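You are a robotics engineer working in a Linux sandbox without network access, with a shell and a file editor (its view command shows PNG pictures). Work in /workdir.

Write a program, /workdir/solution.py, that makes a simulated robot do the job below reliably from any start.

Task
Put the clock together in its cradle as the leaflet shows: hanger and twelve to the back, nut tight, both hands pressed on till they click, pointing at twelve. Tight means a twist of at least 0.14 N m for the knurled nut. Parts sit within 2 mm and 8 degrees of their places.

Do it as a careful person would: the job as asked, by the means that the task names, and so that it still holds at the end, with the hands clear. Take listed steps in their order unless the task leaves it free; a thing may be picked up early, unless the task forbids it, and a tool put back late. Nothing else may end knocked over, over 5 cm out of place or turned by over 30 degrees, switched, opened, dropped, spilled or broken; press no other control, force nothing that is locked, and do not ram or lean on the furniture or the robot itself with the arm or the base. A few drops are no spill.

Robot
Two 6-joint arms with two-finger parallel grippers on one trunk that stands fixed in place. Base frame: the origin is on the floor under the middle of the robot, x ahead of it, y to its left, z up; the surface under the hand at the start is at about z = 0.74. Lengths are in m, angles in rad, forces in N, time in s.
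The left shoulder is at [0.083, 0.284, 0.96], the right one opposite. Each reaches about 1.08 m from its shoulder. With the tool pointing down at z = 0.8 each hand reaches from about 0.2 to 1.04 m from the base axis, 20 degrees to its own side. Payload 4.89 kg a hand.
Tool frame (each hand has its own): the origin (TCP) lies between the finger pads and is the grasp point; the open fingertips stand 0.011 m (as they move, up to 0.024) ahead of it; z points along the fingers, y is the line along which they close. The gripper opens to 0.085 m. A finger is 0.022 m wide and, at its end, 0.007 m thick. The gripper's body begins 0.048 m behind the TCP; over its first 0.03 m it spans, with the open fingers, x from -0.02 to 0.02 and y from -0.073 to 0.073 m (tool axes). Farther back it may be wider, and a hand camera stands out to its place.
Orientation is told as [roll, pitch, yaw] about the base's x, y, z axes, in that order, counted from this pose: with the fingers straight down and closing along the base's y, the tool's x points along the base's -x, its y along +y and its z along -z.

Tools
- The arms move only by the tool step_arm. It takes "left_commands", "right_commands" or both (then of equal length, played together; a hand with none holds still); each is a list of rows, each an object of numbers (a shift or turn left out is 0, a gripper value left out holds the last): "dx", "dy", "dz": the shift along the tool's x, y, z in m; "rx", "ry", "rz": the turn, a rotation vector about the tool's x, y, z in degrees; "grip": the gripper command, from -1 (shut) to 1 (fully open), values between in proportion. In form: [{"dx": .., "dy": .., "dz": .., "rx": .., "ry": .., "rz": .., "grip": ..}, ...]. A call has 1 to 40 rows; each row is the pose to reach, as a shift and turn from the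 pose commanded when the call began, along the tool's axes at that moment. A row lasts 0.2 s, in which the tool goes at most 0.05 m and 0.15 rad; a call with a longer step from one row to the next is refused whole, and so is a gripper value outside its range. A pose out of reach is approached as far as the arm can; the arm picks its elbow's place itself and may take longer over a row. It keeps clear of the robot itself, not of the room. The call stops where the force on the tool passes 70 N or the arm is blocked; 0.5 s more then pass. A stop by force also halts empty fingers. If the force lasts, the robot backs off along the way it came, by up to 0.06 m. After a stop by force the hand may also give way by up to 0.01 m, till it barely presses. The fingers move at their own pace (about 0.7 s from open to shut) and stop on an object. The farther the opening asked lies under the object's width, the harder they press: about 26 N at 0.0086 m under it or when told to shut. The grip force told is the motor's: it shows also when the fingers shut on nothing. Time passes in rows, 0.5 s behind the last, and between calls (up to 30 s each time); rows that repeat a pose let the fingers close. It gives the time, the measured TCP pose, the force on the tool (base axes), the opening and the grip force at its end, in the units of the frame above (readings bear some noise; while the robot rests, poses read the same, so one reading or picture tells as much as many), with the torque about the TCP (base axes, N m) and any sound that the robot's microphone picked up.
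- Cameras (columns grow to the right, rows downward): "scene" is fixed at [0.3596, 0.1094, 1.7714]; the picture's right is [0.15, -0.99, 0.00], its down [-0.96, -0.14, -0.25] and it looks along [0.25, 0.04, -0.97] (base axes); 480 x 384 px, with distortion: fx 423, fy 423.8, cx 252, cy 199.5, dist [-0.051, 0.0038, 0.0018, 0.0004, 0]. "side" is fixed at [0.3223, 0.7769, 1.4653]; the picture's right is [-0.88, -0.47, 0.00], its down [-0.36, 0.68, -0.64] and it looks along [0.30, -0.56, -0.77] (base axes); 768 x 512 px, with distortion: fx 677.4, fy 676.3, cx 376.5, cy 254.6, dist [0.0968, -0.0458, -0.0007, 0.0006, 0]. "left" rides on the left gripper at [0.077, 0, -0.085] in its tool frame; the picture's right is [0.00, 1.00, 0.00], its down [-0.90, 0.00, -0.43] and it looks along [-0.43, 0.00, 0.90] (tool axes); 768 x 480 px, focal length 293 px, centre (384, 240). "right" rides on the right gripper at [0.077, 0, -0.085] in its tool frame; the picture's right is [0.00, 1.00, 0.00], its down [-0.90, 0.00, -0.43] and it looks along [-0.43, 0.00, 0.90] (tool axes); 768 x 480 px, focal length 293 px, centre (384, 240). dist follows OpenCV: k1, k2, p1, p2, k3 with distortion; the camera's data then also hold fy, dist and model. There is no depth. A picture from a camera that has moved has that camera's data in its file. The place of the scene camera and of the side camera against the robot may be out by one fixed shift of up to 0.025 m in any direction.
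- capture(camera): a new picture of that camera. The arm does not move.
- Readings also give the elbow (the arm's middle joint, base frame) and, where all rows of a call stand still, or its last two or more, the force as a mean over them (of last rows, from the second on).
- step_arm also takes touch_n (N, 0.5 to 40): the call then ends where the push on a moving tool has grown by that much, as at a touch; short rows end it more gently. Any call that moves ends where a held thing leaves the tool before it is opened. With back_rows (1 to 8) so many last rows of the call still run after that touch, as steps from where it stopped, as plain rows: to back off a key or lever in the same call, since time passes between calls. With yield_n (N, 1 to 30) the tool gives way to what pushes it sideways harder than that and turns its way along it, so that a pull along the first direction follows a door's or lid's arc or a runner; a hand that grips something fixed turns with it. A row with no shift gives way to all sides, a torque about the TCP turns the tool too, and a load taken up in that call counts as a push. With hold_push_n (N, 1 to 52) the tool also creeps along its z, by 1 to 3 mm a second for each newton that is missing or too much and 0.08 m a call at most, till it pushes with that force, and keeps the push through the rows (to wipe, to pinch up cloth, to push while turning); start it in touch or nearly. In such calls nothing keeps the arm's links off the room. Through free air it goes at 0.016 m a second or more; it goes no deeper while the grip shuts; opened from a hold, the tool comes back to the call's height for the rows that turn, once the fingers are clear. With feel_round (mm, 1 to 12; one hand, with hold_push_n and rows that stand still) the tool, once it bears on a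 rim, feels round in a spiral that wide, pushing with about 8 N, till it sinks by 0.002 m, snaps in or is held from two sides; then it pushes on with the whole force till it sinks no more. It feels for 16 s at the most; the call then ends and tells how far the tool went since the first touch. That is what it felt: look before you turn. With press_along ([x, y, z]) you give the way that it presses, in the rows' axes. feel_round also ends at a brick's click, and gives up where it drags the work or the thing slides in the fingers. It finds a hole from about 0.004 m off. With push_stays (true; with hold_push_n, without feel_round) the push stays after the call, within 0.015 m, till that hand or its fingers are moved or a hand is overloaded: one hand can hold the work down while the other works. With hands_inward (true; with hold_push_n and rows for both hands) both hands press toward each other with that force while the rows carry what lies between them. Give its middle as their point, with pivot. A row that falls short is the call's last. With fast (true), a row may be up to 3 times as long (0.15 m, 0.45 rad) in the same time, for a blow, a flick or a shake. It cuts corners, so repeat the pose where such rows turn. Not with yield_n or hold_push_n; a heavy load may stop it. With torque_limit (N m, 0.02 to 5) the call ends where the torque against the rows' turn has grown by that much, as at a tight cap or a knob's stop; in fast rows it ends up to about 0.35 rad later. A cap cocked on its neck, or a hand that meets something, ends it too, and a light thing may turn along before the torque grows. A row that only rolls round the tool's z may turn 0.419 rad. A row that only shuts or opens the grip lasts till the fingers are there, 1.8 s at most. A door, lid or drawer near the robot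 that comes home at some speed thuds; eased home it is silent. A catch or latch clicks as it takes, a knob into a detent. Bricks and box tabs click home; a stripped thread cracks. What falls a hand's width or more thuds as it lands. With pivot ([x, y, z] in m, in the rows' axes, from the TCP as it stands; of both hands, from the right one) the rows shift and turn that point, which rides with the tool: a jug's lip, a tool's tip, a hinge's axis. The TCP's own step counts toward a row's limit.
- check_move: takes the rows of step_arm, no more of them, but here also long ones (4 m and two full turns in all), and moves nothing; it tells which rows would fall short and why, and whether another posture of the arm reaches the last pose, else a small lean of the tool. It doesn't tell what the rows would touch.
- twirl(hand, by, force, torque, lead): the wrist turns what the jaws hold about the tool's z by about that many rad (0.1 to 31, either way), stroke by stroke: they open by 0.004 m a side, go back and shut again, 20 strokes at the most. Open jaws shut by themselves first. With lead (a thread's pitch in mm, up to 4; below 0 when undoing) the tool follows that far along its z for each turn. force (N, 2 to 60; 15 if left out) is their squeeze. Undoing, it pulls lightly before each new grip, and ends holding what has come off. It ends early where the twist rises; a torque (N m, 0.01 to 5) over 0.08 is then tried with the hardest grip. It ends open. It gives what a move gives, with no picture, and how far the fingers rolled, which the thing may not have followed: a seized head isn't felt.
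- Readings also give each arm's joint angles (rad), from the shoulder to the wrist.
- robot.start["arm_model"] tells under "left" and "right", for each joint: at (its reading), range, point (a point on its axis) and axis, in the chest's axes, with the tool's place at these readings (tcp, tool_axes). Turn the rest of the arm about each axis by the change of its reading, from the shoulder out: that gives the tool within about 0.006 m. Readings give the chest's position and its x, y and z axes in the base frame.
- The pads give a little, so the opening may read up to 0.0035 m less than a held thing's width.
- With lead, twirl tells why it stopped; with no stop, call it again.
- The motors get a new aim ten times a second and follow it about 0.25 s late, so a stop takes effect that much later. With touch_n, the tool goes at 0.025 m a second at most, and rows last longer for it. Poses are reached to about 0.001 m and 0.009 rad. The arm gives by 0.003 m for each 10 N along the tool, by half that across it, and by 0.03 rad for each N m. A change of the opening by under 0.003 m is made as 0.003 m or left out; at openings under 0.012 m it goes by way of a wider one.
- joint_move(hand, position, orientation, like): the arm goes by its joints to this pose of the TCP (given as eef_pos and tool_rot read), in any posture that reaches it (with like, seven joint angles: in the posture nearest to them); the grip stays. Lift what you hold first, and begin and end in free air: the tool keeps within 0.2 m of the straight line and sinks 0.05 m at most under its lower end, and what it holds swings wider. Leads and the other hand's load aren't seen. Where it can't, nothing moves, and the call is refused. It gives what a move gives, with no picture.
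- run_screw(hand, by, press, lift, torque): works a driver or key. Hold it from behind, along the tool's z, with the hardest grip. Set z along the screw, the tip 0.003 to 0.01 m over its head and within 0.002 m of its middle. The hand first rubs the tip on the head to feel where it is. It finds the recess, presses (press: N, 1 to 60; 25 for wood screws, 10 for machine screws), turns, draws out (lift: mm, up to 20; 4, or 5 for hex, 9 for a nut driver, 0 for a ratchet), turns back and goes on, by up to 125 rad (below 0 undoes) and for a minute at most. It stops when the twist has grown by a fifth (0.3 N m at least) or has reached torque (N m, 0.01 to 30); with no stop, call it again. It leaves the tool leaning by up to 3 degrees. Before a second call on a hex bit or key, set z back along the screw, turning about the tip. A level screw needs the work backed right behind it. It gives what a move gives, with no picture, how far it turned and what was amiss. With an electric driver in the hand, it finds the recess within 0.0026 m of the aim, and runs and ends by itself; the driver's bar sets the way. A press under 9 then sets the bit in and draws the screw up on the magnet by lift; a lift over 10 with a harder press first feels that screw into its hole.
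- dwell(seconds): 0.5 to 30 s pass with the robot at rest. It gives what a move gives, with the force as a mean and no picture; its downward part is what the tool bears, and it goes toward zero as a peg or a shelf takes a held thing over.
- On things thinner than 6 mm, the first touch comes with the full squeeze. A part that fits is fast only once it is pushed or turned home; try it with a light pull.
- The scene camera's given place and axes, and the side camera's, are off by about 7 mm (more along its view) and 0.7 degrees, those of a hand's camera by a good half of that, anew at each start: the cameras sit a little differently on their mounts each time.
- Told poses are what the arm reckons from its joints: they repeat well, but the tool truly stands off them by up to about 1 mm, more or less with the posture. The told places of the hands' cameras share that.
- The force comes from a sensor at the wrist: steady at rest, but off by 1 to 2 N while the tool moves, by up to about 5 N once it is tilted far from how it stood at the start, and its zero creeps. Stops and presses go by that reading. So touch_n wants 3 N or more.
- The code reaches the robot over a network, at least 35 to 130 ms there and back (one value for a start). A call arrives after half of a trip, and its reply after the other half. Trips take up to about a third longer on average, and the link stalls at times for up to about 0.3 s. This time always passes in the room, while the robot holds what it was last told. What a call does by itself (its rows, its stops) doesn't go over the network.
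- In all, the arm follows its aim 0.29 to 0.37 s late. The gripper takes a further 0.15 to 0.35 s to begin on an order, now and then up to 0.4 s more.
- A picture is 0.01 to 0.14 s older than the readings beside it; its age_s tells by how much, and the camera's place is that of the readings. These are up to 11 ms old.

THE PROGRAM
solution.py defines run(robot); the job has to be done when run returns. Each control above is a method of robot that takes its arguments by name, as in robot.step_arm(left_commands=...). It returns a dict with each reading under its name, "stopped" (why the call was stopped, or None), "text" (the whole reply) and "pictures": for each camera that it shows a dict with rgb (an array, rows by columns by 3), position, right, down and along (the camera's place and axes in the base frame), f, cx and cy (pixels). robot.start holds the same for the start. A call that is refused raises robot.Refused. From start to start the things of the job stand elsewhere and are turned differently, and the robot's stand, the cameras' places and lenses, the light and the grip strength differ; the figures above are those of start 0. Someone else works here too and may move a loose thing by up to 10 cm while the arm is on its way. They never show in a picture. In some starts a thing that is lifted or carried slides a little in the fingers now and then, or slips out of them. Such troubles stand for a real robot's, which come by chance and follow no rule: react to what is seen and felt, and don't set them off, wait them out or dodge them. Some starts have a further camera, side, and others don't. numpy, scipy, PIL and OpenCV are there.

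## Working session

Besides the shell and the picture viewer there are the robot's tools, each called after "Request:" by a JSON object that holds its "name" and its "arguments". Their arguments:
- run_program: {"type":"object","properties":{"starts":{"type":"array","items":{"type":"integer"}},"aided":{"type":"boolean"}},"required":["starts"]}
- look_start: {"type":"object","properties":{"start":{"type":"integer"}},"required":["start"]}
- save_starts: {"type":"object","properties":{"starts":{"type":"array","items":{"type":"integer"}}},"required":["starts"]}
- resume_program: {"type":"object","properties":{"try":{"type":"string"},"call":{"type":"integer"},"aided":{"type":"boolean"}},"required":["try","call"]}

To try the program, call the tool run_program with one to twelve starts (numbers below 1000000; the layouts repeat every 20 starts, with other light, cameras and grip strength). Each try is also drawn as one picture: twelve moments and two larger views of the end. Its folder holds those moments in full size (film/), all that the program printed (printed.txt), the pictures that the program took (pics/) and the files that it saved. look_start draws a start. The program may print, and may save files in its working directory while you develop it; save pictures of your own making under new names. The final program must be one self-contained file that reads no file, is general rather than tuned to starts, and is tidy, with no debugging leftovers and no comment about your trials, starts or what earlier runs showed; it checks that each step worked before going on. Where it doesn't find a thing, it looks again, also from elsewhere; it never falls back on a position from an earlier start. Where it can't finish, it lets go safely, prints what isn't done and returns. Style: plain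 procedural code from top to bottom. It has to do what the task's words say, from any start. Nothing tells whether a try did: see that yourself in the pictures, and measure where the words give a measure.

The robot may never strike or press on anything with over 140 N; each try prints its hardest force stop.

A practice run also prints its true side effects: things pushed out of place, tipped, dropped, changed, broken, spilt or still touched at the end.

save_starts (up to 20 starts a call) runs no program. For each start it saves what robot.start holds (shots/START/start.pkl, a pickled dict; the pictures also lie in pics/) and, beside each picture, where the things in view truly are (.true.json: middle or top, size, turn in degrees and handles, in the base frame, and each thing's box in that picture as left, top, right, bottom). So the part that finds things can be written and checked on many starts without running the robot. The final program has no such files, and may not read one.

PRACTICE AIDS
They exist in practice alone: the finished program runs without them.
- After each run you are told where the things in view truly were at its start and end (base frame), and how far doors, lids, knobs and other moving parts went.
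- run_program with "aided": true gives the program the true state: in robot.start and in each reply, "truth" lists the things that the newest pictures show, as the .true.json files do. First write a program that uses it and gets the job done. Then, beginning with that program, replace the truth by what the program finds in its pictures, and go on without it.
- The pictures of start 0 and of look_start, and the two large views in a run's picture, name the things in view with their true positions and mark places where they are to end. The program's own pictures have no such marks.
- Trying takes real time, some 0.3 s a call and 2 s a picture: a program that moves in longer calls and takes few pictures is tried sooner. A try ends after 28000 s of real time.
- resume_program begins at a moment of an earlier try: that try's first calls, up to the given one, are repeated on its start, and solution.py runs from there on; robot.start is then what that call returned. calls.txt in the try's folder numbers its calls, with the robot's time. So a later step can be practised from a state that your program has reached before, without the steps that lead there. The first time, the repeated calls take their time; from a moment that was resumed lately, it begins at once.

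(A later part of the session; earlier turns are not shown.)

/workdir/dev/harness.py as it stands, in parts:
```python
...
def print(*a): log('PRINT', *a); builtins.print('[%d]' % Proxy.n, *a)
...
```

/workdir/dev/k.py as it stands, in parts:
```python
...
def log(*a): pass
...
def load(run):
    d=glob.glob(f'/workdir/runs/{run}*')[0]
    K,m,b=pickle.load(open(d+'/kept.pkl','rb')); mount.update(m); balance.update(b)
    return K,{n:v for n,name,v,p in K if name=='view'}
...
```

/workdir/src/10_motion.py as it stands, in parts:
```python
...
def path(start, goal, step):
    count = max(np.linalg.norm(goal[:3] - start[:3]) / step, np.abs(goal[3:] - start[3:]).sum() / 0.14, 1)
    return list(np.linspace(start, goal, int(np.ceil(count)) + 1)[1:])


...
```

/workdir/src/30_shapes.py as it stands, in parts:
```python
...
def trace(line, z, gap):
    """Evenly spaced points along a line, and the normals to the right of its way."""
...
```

View /workdir/v/a.png

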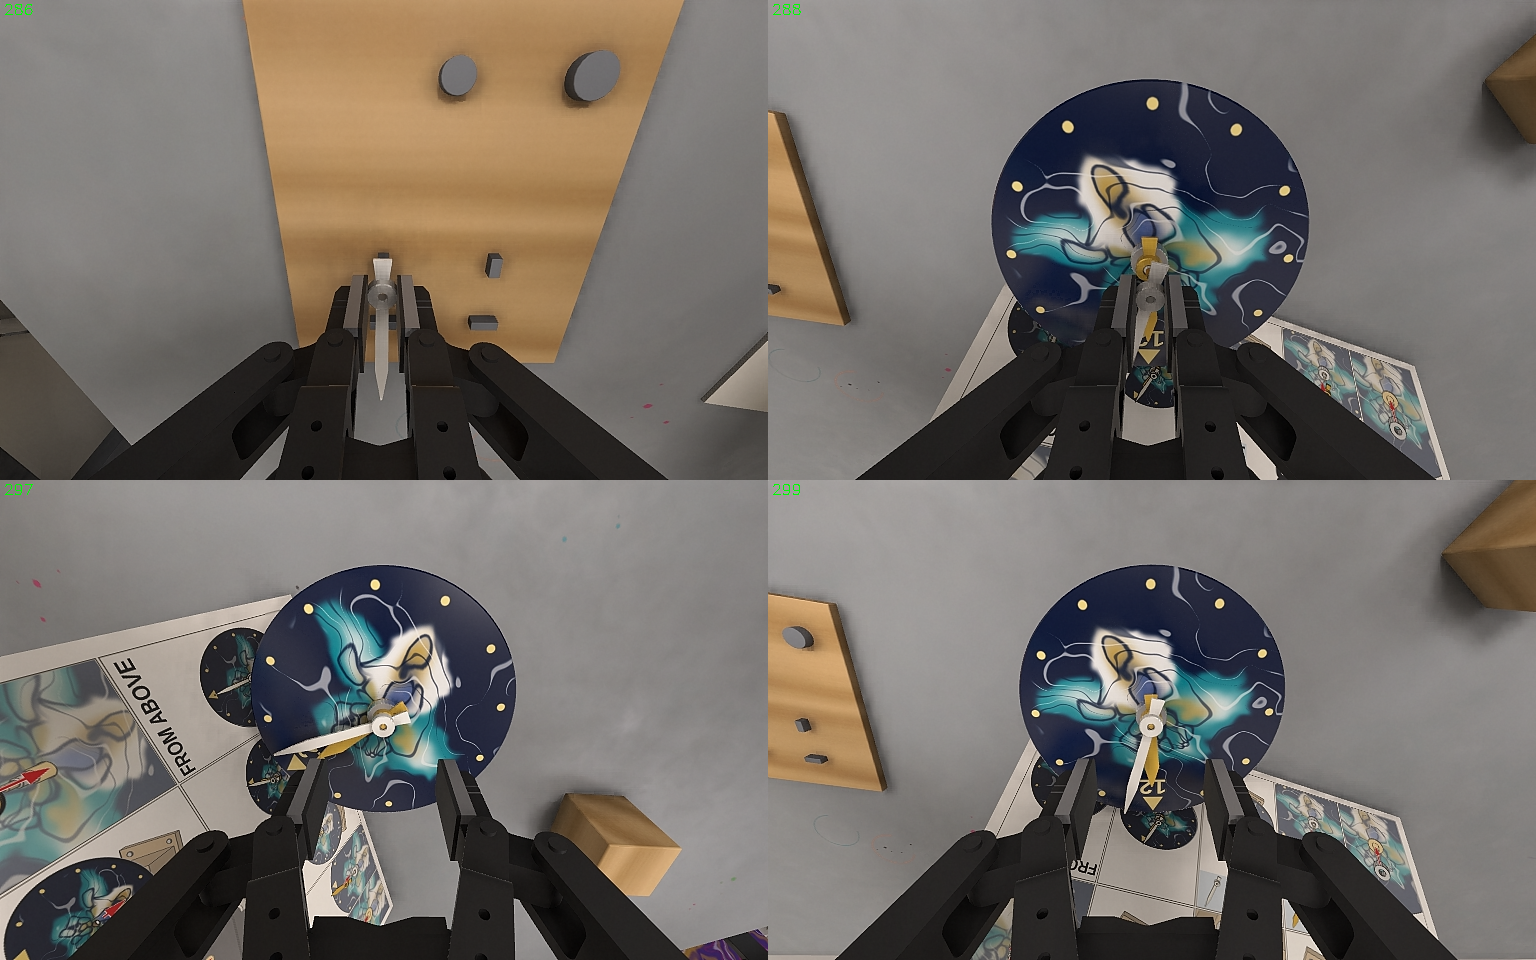

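```bash
cd /workdir && for s in 8 9 4 7; do echo --- $s; grep -v truth runs/021_start$s/log.txt | grep -E "PRINT|checkpoint|None|heard|stopped|pushed|True|dial \[|low look" | cut -c1-230; done
```

```text
--- 8
[19] dial None
[61] locate dial [652.5 428.6 819.8] yaw 30.7 tilt 0.0
[81] ==== checkpoint movement robot t 129.300 real 267.813
[97] low look [586.8  46.9 756.2] yaw 119.8 tilt 0.0 0.789 yaw 80.000
[115] ==== checkpoint rubber washer robot t 191.800 real 361.379
[123] low look [ 555.2 -120.7  756.9] yaw -3.8 tilt 0.0 0.938 yaw 25.000
[133] pushed {'yield_n': 1.0} [-0.3  0.2  0.5  2.  -5.   2.8]
[142] ==== checkpoint dial robot t 238.200 real 439.266
[156] locate dial [657.1 432.  820.3] yaw 30.0 tilt 0.0
[195] on seat dial [685.  169.9 826.4] yaw 2.2 tilt 0.0 off [-0.6 -0.1  1. ] askew 2.067 support 0.749 colour 0.820
[195] ==== checkpoint brass washer robot t 340.400 real 566.222
[203] low look [ 562.  -175.2  756.6] yaw -0.0 tilt 0.0 0.878 yaw 15.000
[221] ==== checkpoint nut robot t 384.400 real 616.127
[229] low look [ 751.2 -362.7  747. ] yaw 0.0 tilt 0.0 0.682 yaw 10.000
[256]     256 twirl r t621 p[684.  170.2 853.5] r[ -0.1   0.3 -21.3] F[ 0.3 -1.1 -1.2] w31.6 g0 {'by': 6.283185307179586, 'force': 15, 'torque': 0.2, 'lead': 1.0} | fingers rolled: 0.227 strokes: 2 stopped: the twist at the wrist 
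[264] dial [685.1 169.5 826.6] yaw -0.2 tilt 0.0
[264] ==== checkpoint hour hand robot t 632.200 real 1197.056
[272] low look [ 647.6 -134.   760.8] yaw 7.3 tilt 0.0 0.781 yaw 7.347
[282] pushed {'yield_n': 1.0} [-0.2 -0.  -0.5 -0.  -5.  -2.3]
[283]     283 step_arm r t668 p[685.1 169.7 859.6] r[ 0.  -0.3 -0.2] F[-0.1 -1.7 13.6] w14.5 g25 {'hold_push_n': 15.0} | heard: snap
[292] ==== checkpoint minute hand robot t 681.500 real 1252.453
[300] low look [ 655.5 -193.6  760.1] yaw 7.2 tilt 0.0 0.763 yaw 7.259
[310] pushed {'yield_n': 1.0} [ 0.4  0.2 -1.3  2.  -2.   1. ]
[311]     311 step_arm r t718 p[686.4 170.1 866.7] r[ 0.1 -0.1  0. ] F[-2.7 -3.7 15.5] w14.5 g25 {'hold_push_n': 15.0} | heard: snap
[320] PRINT The clock is put together.
--- 9
[19] dial [549.6 229.6 821. ] yaw 0.0 tilt 0.0
[45] locate dial [555.1 223.7 826.3] yaw 53.1 tilt 0.0
[65] ==== checkpoint movement robot t 105.500 real 210.023
[80] low look [ 593.1 -161.4  755.8] yaw -60.2 tilt 0.0 0.838 yaw -15.000
[98] ==== checkpoint rubber washer robot t 162.200 real 309.321
[106] low look [ 517.  -368.9  756.6] yaw -4.1 tilt 0.0 0.953 yaw -25.000
[116] pushed {'yield_n': 1.0} [ 0.8  0.1 20.6  2.  -3.   4.3]
[117]     117 step_arm r t200 p[634.5 -28.9 848.5] r[ 0.1 -0.3  0.5] F[ 0.7 -0.1  1.3] w24.8 g38 {'hold_push_n': 7.0, 'feel_round': 2.5} | the right tool went since the first touch: [0.0029, 0.0002, -0.0137] stopped in row 10 (rig
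[117] pushed {'feel_round': 2.5} [ 3.8  0.5  6.8  2.  -5.   4.3]
[125] pushed {'yield_n': 1.0} [ 1.8  0.4 13.2 -0.  -5.4  2.3]
[126]     126 step_arm r t212 p[634.7 -29.4 849.4] r[0.1 4.7 0.4] F[1.9 0.2 0.8] w24.8 g38 {'hold_push_n': 7.0, 'feel_round': 2.5} | the right tool went since the first touch: [0.0006, 0.0, -0.0059] stopped in row 9 (right hand): 
[126] pushed {'feel_round': 2.5} [ 2.3  0.4  7.4 -0.  -5.4  2.3]
[134] pushed {'yield_n': 1.0} [  1.7   0.1  13.    1.7 -12.3   1.2]
[135]     135 step_arm r t228 p[635.9 -29.8 842.8] r[-0.1  6.6  0.3] F[1.  0.5 1.3] w24.8 g38 {'hold_push_n': 7.0, 'feel_round': 2.5} | the right tool went since the first touch: [0.0018, -0.0003, -0.0068] stopped in row 10 (right
[135] pushed {'feel_round': 2.5} [ 3.5  0.   0.8 -5.3 27.7  1.2]
[145] ==== checkpoint dial robot t 242.500 real 457.621
[160] locate dial [555.4 225.9 821.2] yaw 53.2 tilt 0.0
[199] on seat dial [635.1 -29.8 826.2] yaw 2.9 tilt 0.0 off [-0.2 -0.3  0.7] askew 2.659 support 0.822 colour 0.805
[199] ==== checkpoint brass washer robot t 343.600 real 592.985
[207] low look [ 534.3 -420.9  756.3] yaw -0.0 tilt 0.0 0.870 yaw 10.000
[225] ==== checkpoint nut robot t 386.800 real 640.655
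[234] low look [ 638.2 -485.6  752.1] yaw -0.6 tilt 26.2 0.806 yaw -72.315
[261]     261 twirl r t625 p[635.  -30.  853.1] r[ 0.3  0.3 28.2] F[ 0.5  0.8 -0.9] w31.2 g0 {'by': 6.283185307179586, 'force': 15, 'torque': 0.2, 'lead': 1.0} | fingers rolled: 0.454 strokes: 2 stopped: the twist at the wrist ros
[269] dial [635.7 -30.1 826.2] yaw -1.0 tilt 0.0
[269] ==== checkpoint hour hand robot t 635.600 real 1204.759
[277] low look [ 610.4 -364.5  760.5] yaw 18.2 tilt 0.0 0.802 yaw 18.240
[287]     287 step_arm r t668 p[636.2 -30.  859. ] r[ 0.3  0.  -1.1] F[-1.7 -1.4 14.9] w14.5 g38 {'hold_push_n': 15.0} | heard: snap
[296] ==== checkpoint minute hand robot t 681.300 real 1255.836
[304] low look [ 629.2 -421.5  760.1] yaw 18.3 tilt 0.0 0.793 yaw 18.326
[314]     314 step_arm r t714 p[635.5 -29.9 866.2] r[ 0.1 -0.4 -0.8] F[-2.1 -1.2 14.4] w14.5 g38 {'hold_push_n': 15.0} | heard: snap
[324] PRINT The clock is put together.
--- 4
[19] dial [611.8 270.3 821. ] yaw 0.0 tilt 0.0
[45] locate dial [616.6 272.3 822.2] yaw 12.5 tilt 0.0
[65] ==== checkpoint movement robot t 109.500 real 206.988
[81] low look [764.7  25.1 755.2] yaw 106.1 tilt 0.0 0.787 yaw 65.000
[91] pushed {'yield_n': 1.0} [-0.2  0.1 12.3  7.  -3.   2.1]
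[92]     92 step_arm r t177 p[685.2 -32.4 854.8] r[  1.5  -0.4 -41.4] F[1.  1.1 0.8] w7.7 g28 {'hold_push_n': 7.0, 'feel_round': 2.5} | the right tool went since the first touch: [-0.0019, -0.001, -0.0024] stopped in row 10 (right
[92] pushed {'feel_round': 2.5} [-2.2 -1.1  9.8 26.  -7.  56.1]
[100] pushed {'yield_n': 1.0} [ 0.1  0.6  8.7  3.   0.  -1.3]
[101]     101 step_arm r t196 p[685.6 -29.6 850.5] r[ -0.2  -0.4 -48.6] F[-0.4 -1.2  1.7] w7.7 g29 {'hold_push_n': 7.0, 'feel_round': 2.5} | the right tool went since the first touch: [0.0017, -0.0002, -0.0031] stopped in row 10 (
[101] pushed {'feel_round': 2.5} [ 1.9  0.3  5.6 -3.  -7.  -3.3]
[109] pushed {'yield_n': 1.0} [-1.6  0.2 10.8  7.  -2.  -5.2]
[110]     110 step_arm r t212 p[684.9 -29.7 850.4] r[ -0.2  -0.2 -50. ] F[-0.3 -0.3  2.2] w7.7 g29 {'hold_push_n': 7.0, 'feel_round': 2.5} | the right tool went since the first touch: [-0.0004, 0.0011, -0.0056] stopped in row 10 (
[110] pushed {'feel_round': 2.5} [-2.   1.6  5.4 -4.  -3.  -5.2]
[113] PRINT With the movement: the movement does not go down to its seat.
[140] low look [765.3  25.1 755.2] yaw 114.0 tilt 0.0 0.829 yaw 65.000
[150] pushed {'yield_n': 1.0} [-0.3  0.6 -0.2 -0.  -2.  -3.5]
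[159] ==== checkpoint rubber washer robot t 297.600 real 509.203
[167] low look [ 571.1 -209.2  755.2] yaw 3.8 tilt 0.0 0.947 yaw -15.000
[177] pushed {'yield_n': 1.0} [ 0.5  0.4  0.6 -2.  -2.  -3.8]
[186] ==== checkpoint dial robot t 344.600 real 559.422
[199] locate dial [618.5 271.  820.6] yaw 13.2 tilt 0.0
[239] on seat dial [685.5 -29.1 825.6] yaw 2.0 tilt 0.0 off [0.3 0.5 1. ] askew 2.670 support 0.811 colour 0.800
[239] ==== checkpoint brass washer robot t 452.800 real 668.028
[247] low look [ 590.7 -260.4  755.4] yaw 0.0 tilt 0.0 0.861 yaw 10.000
[265] ==== checkpoint nut robot t 498.100 real 737.562
[273] low look [ 655.  -451.2  745.8] yaw -0.0 tilt 0.0 0.699 yaw 5.000
[301]     301 twirl r t743 p[685.  -29.8 852.3] r[ -0.3  -0.1 -28. ] F[-0.5  0.2 -0.2] w31.7 g0 {'by': 6.283185307179586, 'force': 15, 'torque': 0.2, 'lead': 1.0} | fingers rolled: 0.122 strokes: 2 stopped: the twist at the wrist 
[309] dial [685.8 -29.7 825.6] yaw -1.3 tilt 0.0
[309] ==== checkpoint hour hand robot t 754.500 real 1295.239
[317] low look [ 663.8 -200.1  759.8] yaw 21.0 tilt 0.0 0.833 yaw 21.007
[327]     327 step_arm r t788 p[685.8 -29.7 858.9] r[ 0.1 -0.2 -0.9] F[-4.3 -1.7 14.7] w14.3 g29 {'hold_push_n': 15.0} | heard: snap
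[337] ==== checkpoint minute hand robot t 803.900 real 1339.164
[345] low look [ 685.4 -256.2  759.6] yaw 20.9 tilt 0.0 0.829 yaw 20.909
[355]     355 step_arm r t838 p[686.2 -30.2 865.7] r[ 0.4 -0.1 -0.5] F[-1.9  0.6 15.6] w14.3 g29 {'hold_push_n': 15.0} | heard: snap
[364] PRINT The clock is put together.
--- 7
[19] dial [569.5 269.6 821. ] yaw 0.0 tilt 0.0
[45] locate dial [572.5 264.3 827.5] yaw 62.2 tilt 0.0
[65] ==== checkpoint movement robot t 105.800 real 221.412
[82] low look [612.9  90.1 756.2] yaw 120.5 tilt 0.0 0.844 yaw 100.000
[101] ==== checkpoint rubber washer robot t 172.200 real 324.194
[109] low look [ 508.7 -240.1  756.4] yaw 3.8 tilt 0.0 0.963 yaw 20.000
[119] pushed {'yield_n': 1.0} [ 0.2 -0.1  0.2  0.   0.   2.3]
[128] ==== checkpoint dial robot t 219.400 real 398.952
[143] locate dial [577.  266.1 820.3] yaw 62.4 tilt 0.0
[183] on seat dial [684.9  20.4 826.2] yaw 2.6 tilt 0.0 off [-0.   0.2  0.3] askew 2.703 support 0.900 colour 0.804
[183] ==== checkpoint brass washer robot t 324.600 real 539.226
[191] low look [ 506.6 -295.   756.5] yaw 0.0 tilt 0.0 0.794 yaw 15.000
[209] ==== checkpoint nut robot t 369.500 real 588.586
[217] low look [ 714.8 -335.8  746.8] yaw -3.8 tilt 0.0 0.799 yaw 10.000
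[242]     242 twirl r t603 p[685.1  19.9 853. ] r[-0.1  0.  17.3] F[ 0.4  0.5 -0.1] w31.7 g0 {'by': 6.283185307179586, 'force': 15, 'torque': 0.2, 'lead': 1.0} | fingers rolled: 5.882 strokes: 5 stopped: the twist at the wrist ros
[250] dial [685.4  20.3 826.3] yaw -4.6 tilt 0.0
[250] ==== checkpoint hour hand robot t 613.800 real 1164.330
[258] low look [ 597.5 -268.5  760.8] yaw -2.1 tilt 0.0 0.863 yaw -2.021
[268] pushed {'yield_n': 1.0} [ 0.7 -0.1 -0.2  2.  -5.  -1.3]
[269]     269 step_arm r t650 p[685.4  20.  860. ] r[ 0.1 -0.4 -3.8] F[-2.  -0.7 13.9] w14.4 g33 {'hold_push_n': 15.0} | heard: snap
[279] ==== checkpoint minute hand robot t 664.800 real 1223.746
[287] low look [ 595.3 -328.4  760.4] yaw -2.1 tilt 0.0 0.863 yaw -2.039
[297]     297 step_arm r t698 p[685.4  20.5 867.4] r[ 0.2 -0.1 -3.9] F[-3.6 -2.5 15.6] w14.4 g33 {'hold_push_n': 15.0} | heard: snap
[306] PRINT The clock is put together.
```

```bash
cd /workdir && python3 - <<'E'
import cv2,numpy as np
ims=[cv2.resize(cv2.imread(f'shots/{s}/pics/000_scene.png'),(384,307)) for s in range(20)]
for s,i in enumerate(ims): cv2.putText(i,str(s),(3,14),0,.5,(0,255,0))
cv2.imwrite('v/a.png',np.vstack([np.hstack(ims[i:i+5]) for i in range(0,20,5)]))
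E
```

```text
(no output)
```

View /workdir/v/a.png

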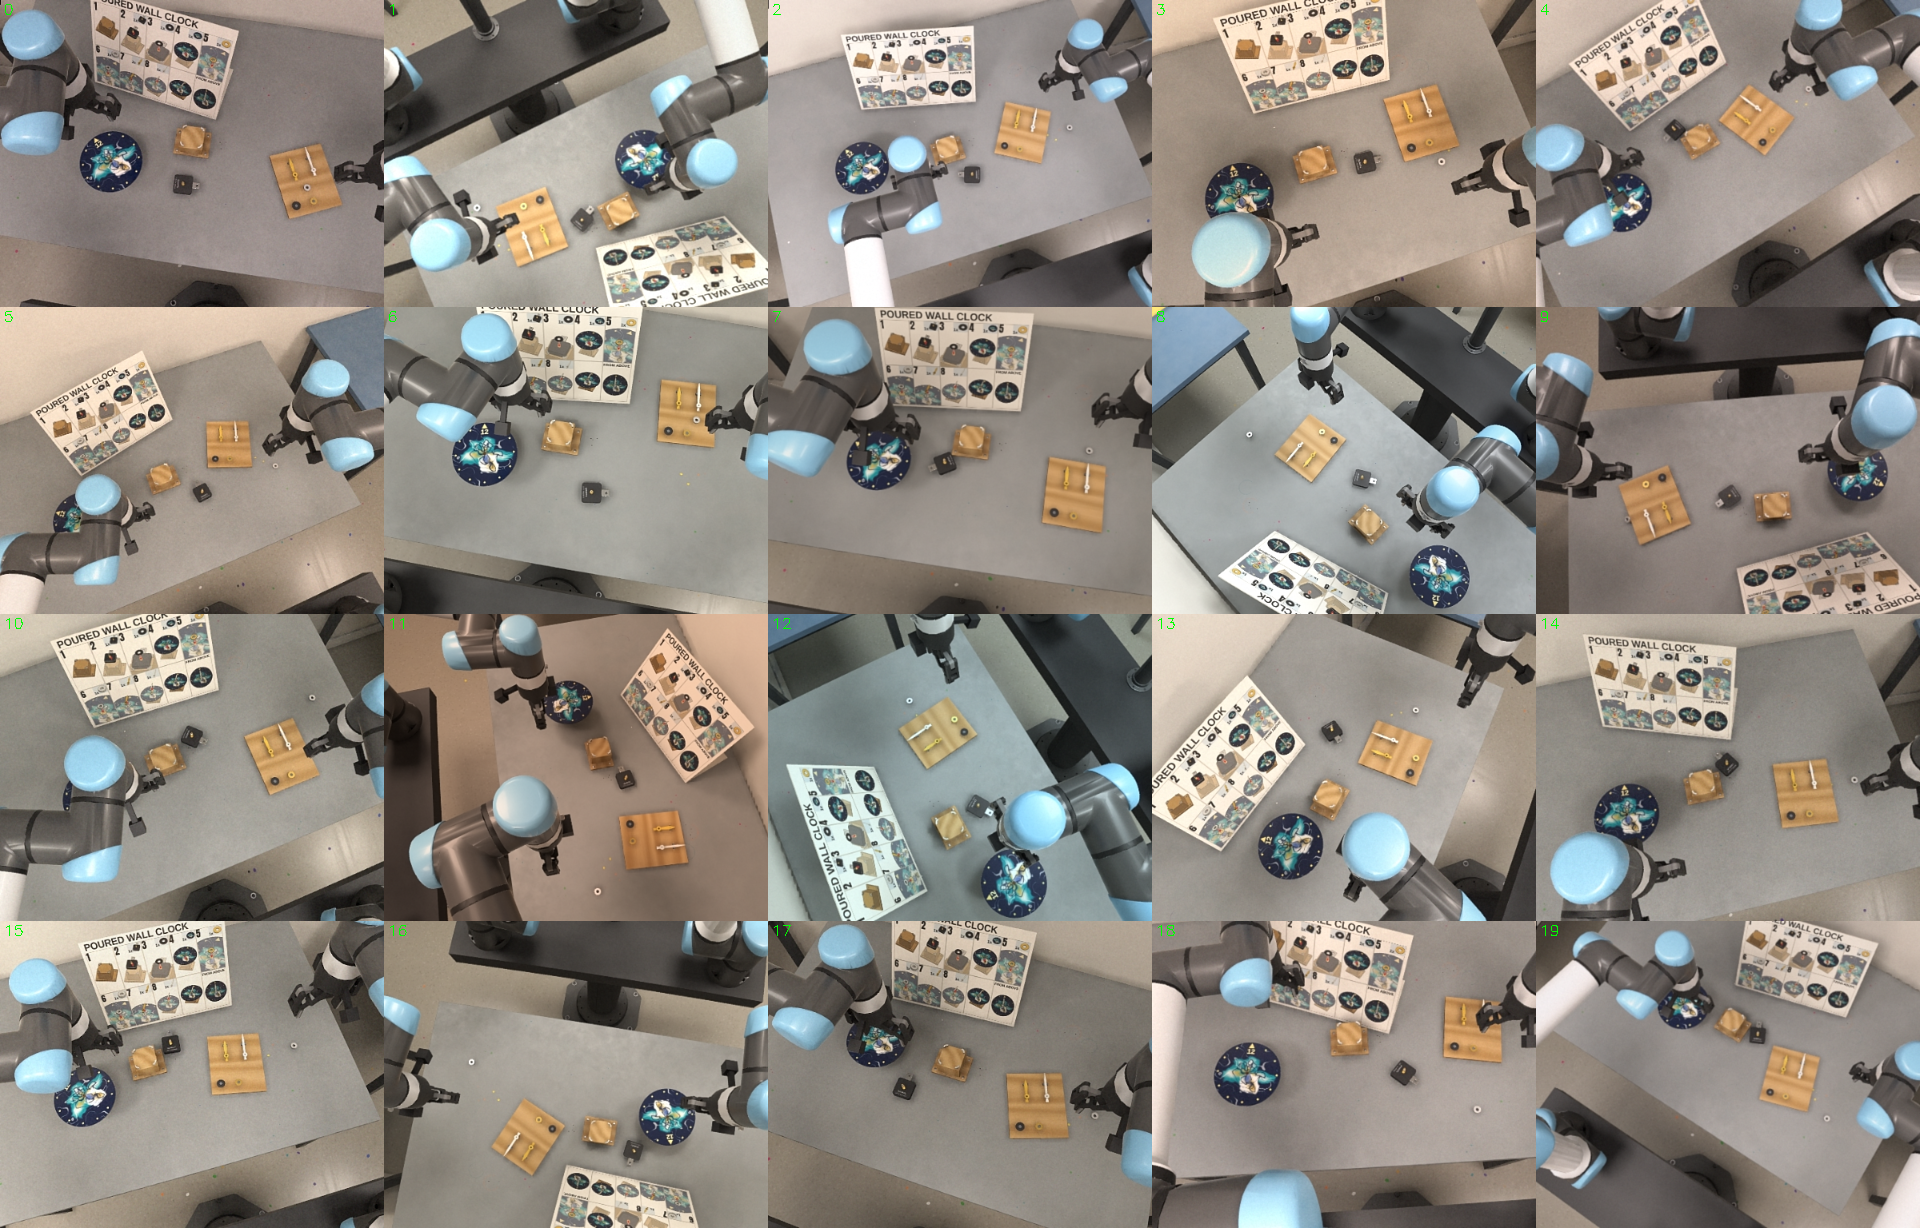

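```bash
cd /workdir && sed -n '/checkpoint movement/,/PRINT With/p' runs/021_start4/log.txt | grep -v step_arm | cut -c1-200; sed -n '/^\[140\] low/,/checkpoint rubber/p' runs/021_start4/log.txt | cut -c1-200;  sed -n '/checkpoint rubber/,/checkpoint dial/p' runs/021_start9/log.txt | grep -v step_arm| cut -c1-200; python3 dev/k.py 021_start4 p 86 88 95 97; cp v/a.png v/b.png; python3 dev/k.py 021_start9 p 111 113 120 122 ; cp v/a.png v/c.png;  python3 dev/k.py 021_start2 f 13 15 17 19 59 61; python3 -c "
import cv2,numpy as np
ims=[cv2.imread('v/%s.png'%n) for n in 'bca']; W=max(i.shape[1] for i in ims)
cv2.imwrite('v/a.png',np.vstack([cv2.copyMakeBorder(i,0,0,0,W-i.shape[1],0) for i in ims]))"
```

```text
[65] ==== checkpoint movement robot t 109.500 real 206.988
[67] miss left [ 0.8  0.1  1.5 -2.   5.   0. ]
[73] locate movement [764.7  25.3 755.3] yaw 106.0 tilt 0.0
[77] locate cradle [685.5 -29.7 803.1] yaw -0.2 tilt 0.0
[81] low look [764.7  25.1 755.2] yaw 106.1 tilt 0.0 0.787 yaw 65.000
[81]       truth movement [761.  35. 763.] yaw 106.000 tilt 0 z [0.74, 0.786]
[83] at depth False [ 0.2  0.2  0.5  1.   3.  -1.5] 0.820
[83]       truth movement [761.  35. 763.] yaw 106.000 tilt 0 z [0.74, 0.786]
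[86] in hand movement [ 0.7  0.1 27.4] was [ 0.2  0.1 27.5] [764.3  25.1 775.6] yaw 105.9 tilt 0.5 support 0.849
[86]       truth movement in hand [762.  35. 784.] yaw 106.000 tilt 0 z [0.76, 0.807]
[88] in hand movement [ 2.5 -0.2 27.4] was [ 0.7  0.1 27.4] [683.9 -28.8 847.6] yaw 3.1 tilt 1.4 support 0.667
[88]       truth movement in hand [696. -30. 848.] yaw 3.000 tilt 1 z [0.824, 0.872]
[90] lowered [-0.4  0.2 14.   2.   0.   4.1]
[91] pushed {'yield_n': 1.0} [-0.2  0.1 12.3  7.  -3.   2.1]
[92] pushed {'feel_round': 2.5} [-2.2 -1.1  9.8 26.  -7.  56.1]
[93] miss right [-0.3 -0.2  4.4 -2.   0.   1. ]
[95] in hand movement [-0.1 -1.4 27.4] was [ 2.5 -0.2 27.4] [684.8 -33.1 847.3] yaw 2.6 tilt 2.8 support 0.405
[95]       truth movement in hand [697. -31. 850.] yaw 7.000 tilt 7 z [0.821, 0.879]
[97] in hand movement [-1.   1.4 27.3] was [-0.1 -1.4 27.4] [688.  -28.7 847.1] yaw 3.8 tilt 1.7 support 0.571
[97]       truth movement in hand [698. -29. 850.] yaw 4.000 tilt 7 z [0.821, 0.878]
[99] lowered [ 0.2  0.4 10.9 -2.  -2.  -3.3]
[100] pushed {'yield_n': 1.0} [ 0.1  0.6  8.7  3.   0.  -1.3]
[101] pushed {'feel_round': 2.5} [ 1.9  0.3  5.6 -3.  -7.  -3.3]
[102] miss right [-0.2  0.3  3.8 -2.   2.   1. ]
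[104] in hand movement [ 2.2 -0.  27.4] was [-1.   1.4 27.3] [684.1 -28.1 847.6] yaw 0.9 tilt 2.0 support 0.720
[104]       truth movement in hand [696. -30. 850.] yaw 1.000 tilt 0 z [0.826, 0.873]
[106] in hand movement [ 2.1 -0.1 27.4] was [ 2.2 -0.  27.4] [685.7 -29.9 847.1] yaw -0.1 tilt 2.2 support 0.711
[106]       truth movement in hand [698. -32. 849.] yaw 0.000 tilt 0 z [0.826, 0.873]
[108] lowered [-0.7  0.3 12.   2.   0.  -5.2]
[109] pushed {'yield_n': 1.0} [-1.6  0.2 10.8  7.  -2.  -5.2]
[110] pushed {'feel_round': 2.5} [-2.   1.6  5.4 -4.  -3.  -5.2]
[111] miss right [-0.4 -0.2  3.1  2.   0.   0. ]
[113] in hand movement [ 2.  -0.1 27.4] was [ 2.1 -0.1 27.4] [684.1 -28.2 848.1] yaw -0.9 tilt 1.9 support 0.711
[113]       truth movement in hand [696. -30. 851.] yaw -1.000 tilt 0 z [0.827, 0.874]
[113] PRINT With the movement: the movement does not go down to its seat.
[140] low look [765.3  25.1 755.2] yaw 114.0 tilt 0.0 0.829 yaw 65.000
[140]       truth movement [761.  35. 763.] yaw 114.000 tilt 0 z [0.74, 0.786]
[142] at depth False [ 0.2 -0.1 -0.1  4.   4.  -0.5] 0.810
[142]       truth movement [761.  35. 763.] yaw 114.000 tilt 0 z [0.74, 0.786]
[145] in hand movement [ 0.4  0.  26.9] was [-0.1  0.  27.1] [765.1  24.9 775.4] yaw 114.4 tilt 0.2 support 0.880
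[145]       truth movement in hand [761.  35. 783.] yaw 114.000 tilt 0 z [0.76, 0.807]
[147] in hand movement [ 0.4  0.2 26.8] was [ 0.4  0.  26.9] [685.8 -29.7 847.4] yaw -0.0 tilt 0.4 support 0.854
[147]       truth movement in hand [697. -30. 855.] yaw 0.000 tilt 0 z [0.832, 0.879]
[149] lowered [ 0.1  0.2  5.5  3.  -2.  -3.5]
[150] pushed {'yield_n': 1.0} [-0.3  0.6 -0.2 -0.  -2.  -3.5]
[159] on seat movement [685.7 -29.6 816.6] yaw -0.7 tilt 0.0 off [ 0.4  0.1 -1.1] askew 0.413 support 0.734 colour 0.944
[159]       truth movement [696. -30. 825.] yaw -1.000 tilt 0 z [0.802, 0.848]
[159] shaft [685.2 -29.6 816.6] yaw -0.7 tilt 0.0
[159] ==== checkpoint rubber washer robot t 297.600 real 509.203
[98] ==== checkpoint rubber washer robot t 162.200 real 309.321
[102] locate rubber washer [ 517.1 -368.8  756.9] yaw -4.1 tilt 0.0
[106] low look [ 517.  -368.9  756.6] yaw -4.1 tilt 0.0 0.953 yaw -25.000
[106]       truth rubber washer [ 517. -369.  756.] yaw 18.000 tilt 0 z [0.755, 0.757]
[108] at depth False [-0.  -0.4  0.  -0.  -5.   3.3] 0.895
[108]       truth rubber washer [ 517. -369.  756.] yaw 18.000 tilt 0 z [0.755, 0.757]
[111] in hand rubber washer [ 0.1 -0.1 19. ] was [ 0.3  0.3 18.9] [ 516.7 -369.1  776.4] yaw -4.1 tilt 1.5 support 0.598
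[111]       truth rubber washer in hand [ 516. -369.  776.] yaw 19.000 tilt 4 z [0.774, 0.778]
[113] in hand rubber washer [-4.5 -0.2 19. ] was [ 0.1 -0.1 19. ] [639.7 -29.6 862.2] yaw 20.6 tilt 1.7 support 0.552
[113]       truth rubber washer in hand [635. -29. 868.] yaw 44.000 tilt 6 z [0.865, 0.871]
[115] lowered [ 0.7  0.  20.8  2.   0.   4.3]
[116] pushed {'yield_n': 1.0} [ 0.8  0.1 20.6  2.  -3.   4.3]
[117] pushed {'feel_round': 2.5} [ 3.8  0.5  6.8  2.  -5.   4.3]
[118] miss right [-0.3  0.1  3.7  0.   0.  -2. ]
[120] in hand rubber washer [-4.7 -0.3 18.9] was [-4.5 -0.2 19. ] [639.2 -29.  861.3] yaw 21.2 tilt 4.6 support 0.576
[120]       truth rubber washer in hand [634. -29. 868.] yaw 45.000 tilt 5 z [0.865, 0.87]
[122] in hand rubber washer [-4.5  0.2 18.9] was [-4.7 -0.3 18.9] [634.7 -29.4 862.3] yaw 21.1 tilt 1.0 support 0.618
[122]       truth rubber washer in hand [630. -30. 869.] yaw 45.000 tilt 7 z [0.866, 0.872]
[124] lowered [ 0.8  0.2 19.5 -0.  -5.4  2.3]
[125] pushed {'yield_n': 1.0} [ 1.8  0.4 13.2 -0.  -5.4  2.3]
[126] pushed {'feel_round': 2.5} [ 2.3  0.4  7.4 -0.  -5.4  2.3]
[127] miss right [ 0.1 -0.   3.5  0.   0.   0. ]
[129] in hand rubber washer [-4.6 -0.3 18.8] was [-4.5  0.2 18.9] [637.6 -29.5 862.1] yaw 21.0 tilt 0.6 support 0.535
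[129]       truth rubber washer in hand [633. -29. 869.] yaw 45.000 tilt 7 z [0.866, 0.871]
[131] in hand rubber washer [-4.5  0.2 18.9] was [-4.6 -0.3 18.8] [635.2 -28.9 861.9] yaw 21.0 tilt 0.1 support 0.626
[131]       truth rubber washer in hand [631. -29. 869.] yaw 45.000 tilt 7 z [0.866, 0.871]
[133] lowered [ 0.4 -0.2 19.8  0.7 -0.3  2.2]
[134] pushed {'yield_n': 1.0} [  1.7   0.1  13.    1.7 -12.3   1.2]
[135] pushed {'feel_round': 2.5} [ 3.5  0.   0.8 -5.3 27.7  1.2]
[137] miss right [ 0.2 -0.5  3.7  0.   0.   0. ]
[145] rubber line 0.684
[145] ==== checkpoint dial robot t 242.500 real 457.621Traceback (most recent call last):
  File "/workdir/dev/k.py", line 31, in <module>
    im=V[n]['rgb'][:,:,::-1].copy(); im=cv2.resize(im,None,fx=.6,fy=.6,interpolation=cv2.INTER_AREA) if mode=='f' else im; cv2.putText(im,str(n),(3,14),0,.5,(0,255,0)); ims.append(im)
       ~^^^
KeyError: 59
```

View /workdir/v/a.png

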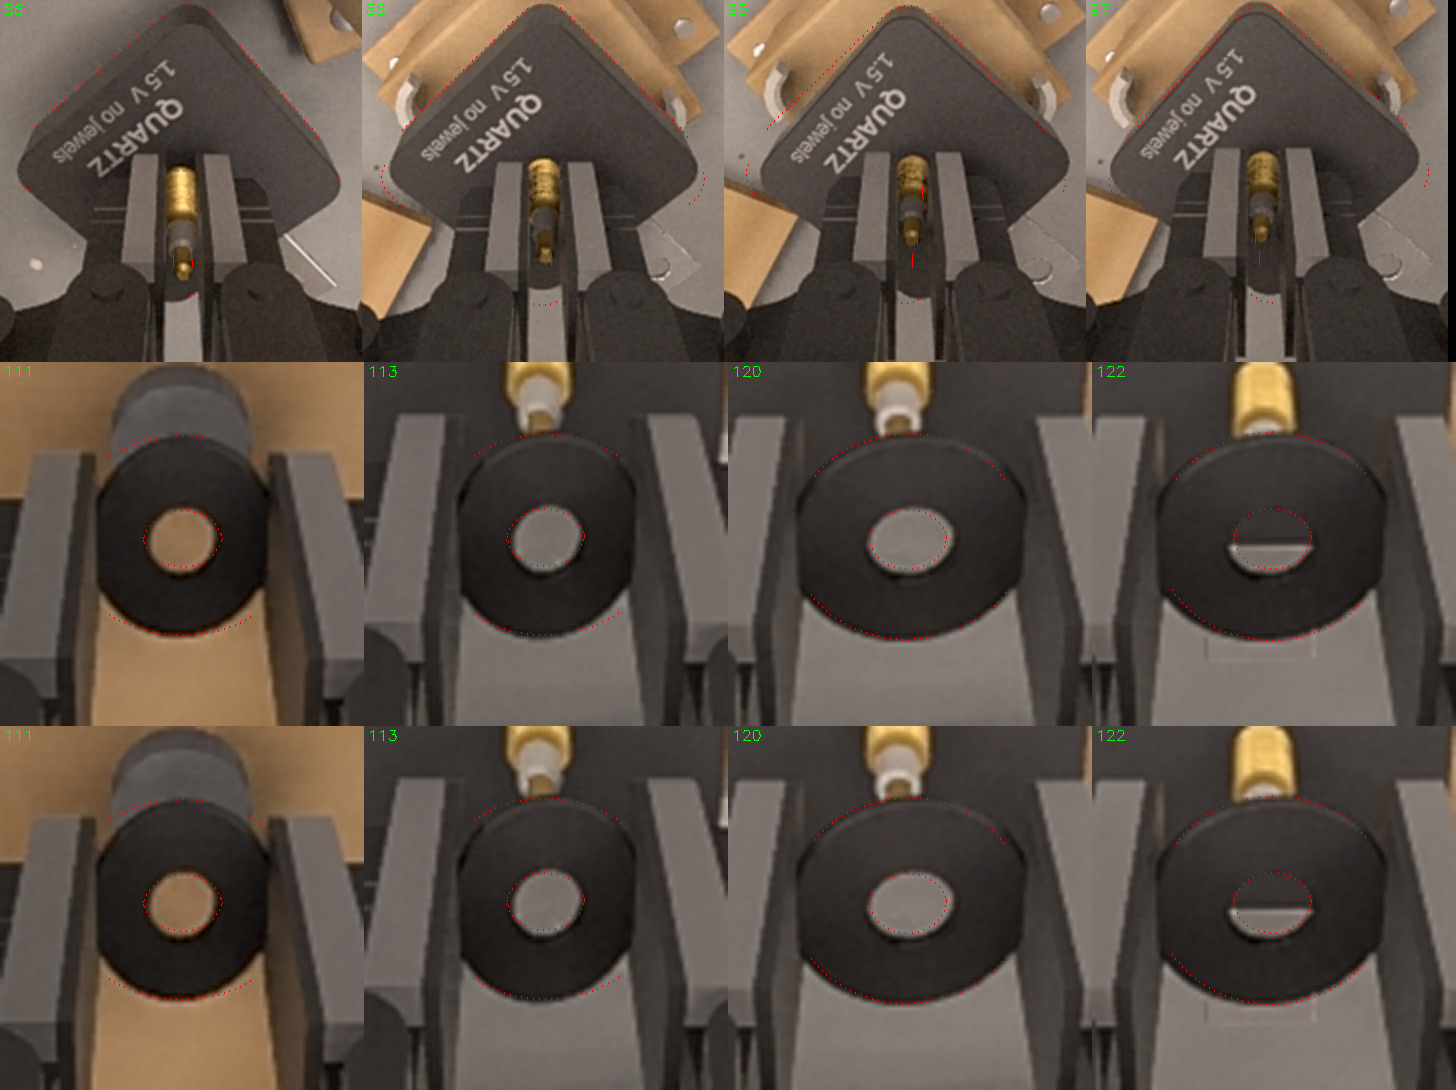

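```bash
cd /workdir && grep -E '^(11[0-6]) ' runs/021_start9/trace.txt | cut -c1-150; grep -E '^(8[4-9]) ' runs/021_start4/trace.txt | cut -c1-150; grep -B4 -A2 "left the tool" runs/020_start9/trace.txt | cut -c1-330; python3 - <<'E'
import sys; sys.path.insert(0,'dev')
from k import *
K,V=load('021_start2'); print(sorted(V))
E
python3 dev/k.py 021_start2 f 13 15 17 19 54 56
```

```text
110 step_arm r t185 p[ 516.9 -369.1  795.4] r[ -0.1   0.2 -24.8] F[ 1.3  0.9 -0.7] w20.0 g38  | 
112 step_arm r t189 p[635.1 -29.5 881.2] r[0.1 0.  0. ] F[ 0.7  0.2 -1.2] w19.5 g38  | 
114 step_arm r t190 p[630.9 -30.2 873.7] r[0.1 0.  0.5] F[ 0.9  0.5 -0.1] w19.5 g38  | 
115 step_arm r t192 p[631.4 -29.4 862.5] r[0.1 0.  0.5] F[ 0.7  0.5 -0.2] w19.5 g37 {'touch_n': 4.0} | stopped in row 5 (right hand): the force on the
116 step_arm r t195 p[631.5 -29.3 862.3] r[ 0.1 -0.2  0.5] F[-1.  -0.2  7.6] w19.5 g38 {'hold_push_n': 7.0, 'yield_n': 1.0} | 
84 step_arm r t152 p[764.8  25.1 782.7] r[ 0.  -0.3 64.9] F[-0.5 -0.6  0.5] w7.7 g29  | 
85 step_arm r t154 p[764.6  25.5 803. ] r[ 0.  -0.3 64.9] F[-0.1 -0.3 -0.8] w7.7 g29  | 
87 step_arm r t159 p[685.8 -30.3 875. ] r[  0.1  -0.1 -41.3] F[ 0.1 -0.6 -0.5] w7.3 g30  | 
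89 step_arm r t160 p[687.5 -31.5 868.1] r[  0.1  -0.1 -44.5] F[-0.1 -0.3  0.1] w7.3 g29  | 
253 step_arm r t610 p[ 610.3 -364.4  799. ] r[ 0.1 -0.2 18.2] F[ 0.9  0.8 -0.2] w27.2 g0 {'touch_n': 4.0} | 
255 step_arm r t612 p[ 610.5 -364.5  778.2] r[ 0.1 -0.2 18.2] F[0.5 0.8 0. ] w27.2 g0 {'touch_n': 4.0} | 
257 step_arm r t614 p[ 610.5 -364.5  778.2] r[ 0.1 -0.2 18.2] F[ 0.5  0.6 -0.1] w14.5 g38  | 
258 step_arm r t616 p[ 610.4 -364.2  798.1] r[ 0.1 -0.2 18.2] F[ 1.2  0.9 -0.4] w14.5 g38  | 
260 step_arm r t619 p[ 628.4 -121.7  919.7] r[-0.4  0.2  4.3] F[ 0.7  0.9 -0.7] w0.0 g28  | heard: thud stopped in row 11 (right hand): the held thing left the tool; the commanded pose is now the measured one
261 step_arm r t620 p[ 628.4 -121.6  919.6] r[-0.3  0.2  4.3] F[ 0.8  0.6 -0.5] w0.0 g27  | 
262 step_arm l t621 p[ 399.2  659.7 1059.2] r[-0.2  0.   0.1] F[ 0.1  1.2 -0.1] w85.3 g0  | 
[1, 2, 5, 7, 9, 11, 13, 15, 17, 19, 21, 23, 25, 27, 29, 31, 33, 35, 37, 39, 41, 44, 46, 48, 50, 52, 54, 56, 58, 61, 64, 66, 68, 70, 72, 74, 76, 78]
```

```bash
cd /workdir && python3 - <<'E'
import re,glob,numpy as np
for d in sorted(glob.glob('runs/02*')):
    tr={}
    for l in open(d+'/trace.txt'):
        m=re.match(r'(\d+) .* w([\d.]+) g',l)
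        if m: tr[int(m[1])]=float(m[2])
    out=[]; last={}
    for l in open(d+'/log.txt'):
        m=re.match(r'\[(\d+)\] in hand ([a-z ]+) \[(.*?)\] was \[(.*?)\].* yaw (\S+) tilt (\S+) support (\S+)',l)
        if m:
            n=int(m[1]); k=m[2]; a=np.array(m[3].split(),float); b=np.array(m[4].split(),float)
            if k in last and n-last[k][0]<=4:
                out.append('%s dx%.1f dw%.1f s%.2f/%.2f'%(k[:3],np.linalg.norm(a-b),tr[n-1]-last[k][1],last[k][2],float(m[7])))
            last[k]=(n,tr[n-1],float(m[7]))
    print(d[5:],' | '.join(out[:6]))
E
python3 dev/k.py 021_start2 f 13 15 17 19 54 56
```

```text
020_start0 mov dx0.2 dw0.0 s0.87/0.83 | rub dx0.2 dw0.0 s0.68/0.50 | bra dx0.0 dw0.0 s0.80/0.81 | nut dx0.1 dw0.0 s0.81/0.71 | nut dx0.1 dw0.0 s0.82/0.81 | hou dx0.2 dw0.0 s0.77/0.82
020_start11 mov dx0.9 dw0.0 s0.65/0.81 | rub dx0.3 dw-0.3 s0.61/0.48 | bra dx0.2 dw0.0 s0.68/0.76 | nut dx0.2 dw0.0 s0.77/0.69 | hou dx0.2 dw0.0 s0.76/0.76 | min dx0.0 dw0.0 s0.76/0.73
020_start14 mov dx0.1 dw0.0 s0.84/0.78 | rub dx0.4 dw0.0 s0.59/0.52 | bra dx0.1 dw0.0 s0.67/0.73 | nut dx0.3 dw0.0 s0.74/0.60 | hou dx0.1 dw0.0 s0.77/0.73 | min dx0.1 dw0.0 s0.79/0.71
020_start16 mov dx0.3 dw0.0 s0.82/0.80 | rub dx0.5 dw0.0 s0.62/0.50 | bra dx0.0 dw0.0 s0.74/0.80 | nut dx0.2 dw0.0 s0.75/0.72 | hou dx0.1 dw0.0 s0.79/0.84 | min dx0.0 dw0.0 s0.81/0.71
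020_start18 
020_start9 mov dx0.1 dw0.0 s0.88/0.87 | rub dx0.5 dw0.0 s0.58/0.54 | bra dx0.1 dw0.0 s0.70/0.86 | nut dx0.3 dw-0.8 s0.77/0.72
021_start1 mov dx0.3 dw0.0 s0.87/0.78 | rub dx0.4 dw0.0 s0.70/0.59 | bra dx0.2 dw0.0 s0.79/0.83 | nut dx0.1 dw0.0 s0.73/0.70 | hou dx0.1 dw0.0 s0.81/0.83 | min dx0.1 dw0.0 s0.75/0.74
021_start10 mov dx0.3 dw0.0 s0.82/0.87 | rub dx0.6 dw0.0 s0.55/0.52 | bra dx0.4 dw0.0 s0.75/0.78 | nut dx0.5 dw0.0 s0.66/0.65 | hou dx0.1 dw0.0 s0.70/0.77 | min dx0.2 dw0.0 s0.73/0.66
021_start12 mov dx0.2 dw0.0 s0.82/0.84 | rub dx0.7 dw0.0 s0.69/0.63 | bra dx0.2 dw0.0 s0.69/0.77 | nut dx0.2 dw0.0 s0.79/0.71 | hou dx0.1 dw0.0 s0.72/0.76 | min dx0.1 dw0.0 s0.77/0.73
021_start18 mov dx0.2 dw0.0 s0.88/0.85 | rub dx0.5 dw0.0 s0.67/0.56 | bra dx0.1 dw0.0 s0.74/0.82 | nut dx0.1 dw0.0 s0.81/0.70 | hou dx0.0 dw0.0 s0.80/0.81 | min dx1.6 dw-0.4 s0.79/0.49
021_start2 
021_start3 mov dx0.9 dw0.0 s0.70/0.85 | rub dx0.3 dw0.0 s0.66/0.68 | bra dx0.2 dw0.0 s0.68/0.86 | nut dx0.2 dw0.0 s0.77/0.73 | hou dx0.1 dw0.0 s0.79/0.71 | min dx0.0 dw0.0 s0.80/0.76
021_start4 mov dx1.8 dw-0.4 s0.85/0.67 | mov dx2.9 dw0.0 s0.41/0.57 | mov dx0.1 dw0.0 s0.72/0.71 | mov dx0.2 dw0.0 s0.88/0.85 | rub dx0.1 dw0.0 s0.63/0.49 | bra dx0.1 dw0.0 s0.74/0.82
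021_start5 mov dx0.2 dw0.0 s0.73/0.78
021_start6 mov dx0.3 dw0.0 s0.70/0.83 | rub dx0.5 dw-0.3 s0.64/0.56 | bra dx0.2 dw0.0 s0.70/0.79 | nut dx0.3 dw0.0 s0.77/0.69 | hou dx0.1 dw0.0 s0.81/0.79 | min dx0.2 dw0.0 s0.78/0.74
021_start7 mov dx0.1 dw0.0 s0.94/0.85 | rub dx0.3 dw0.0 s0.66/0.62 | bra dx0.4 dw0.0 s0.79/0.78 | nut dx0.1 dw0.0 s0.79/0.68 | hou dx0.0 dw0.0 s0.69/0.82 | min dx0.3 dw0.0 s0.79/0.65
021_start8 mov dx0.2 dw0.0 s0.90/0.86 | rub dx0.1 dw0.0 s0.65/0.60 | bra dx0.4 dw0.0 s0.77/0.86 | nut dx0.1 dw0.0 s0.80/0.73 | hou dx0.1 dw0.0 s0.74/0.77 | min dx0.1 dw0.0 s0.81/0.73
021_start9 mov dx0.1 dw0.0 s0.86/0.87 | rub dx4.6 dw-0.5 s0.60/0.55 | rub dx0.5 dw0.0 s0.58/0.62 | rub dx0.5 dw0.0 s0.54/0.63 | bra dx0.1 dw0.0 s0.77/0.81 | nut dx0.1 dw0.0 s0.79/0.72
```

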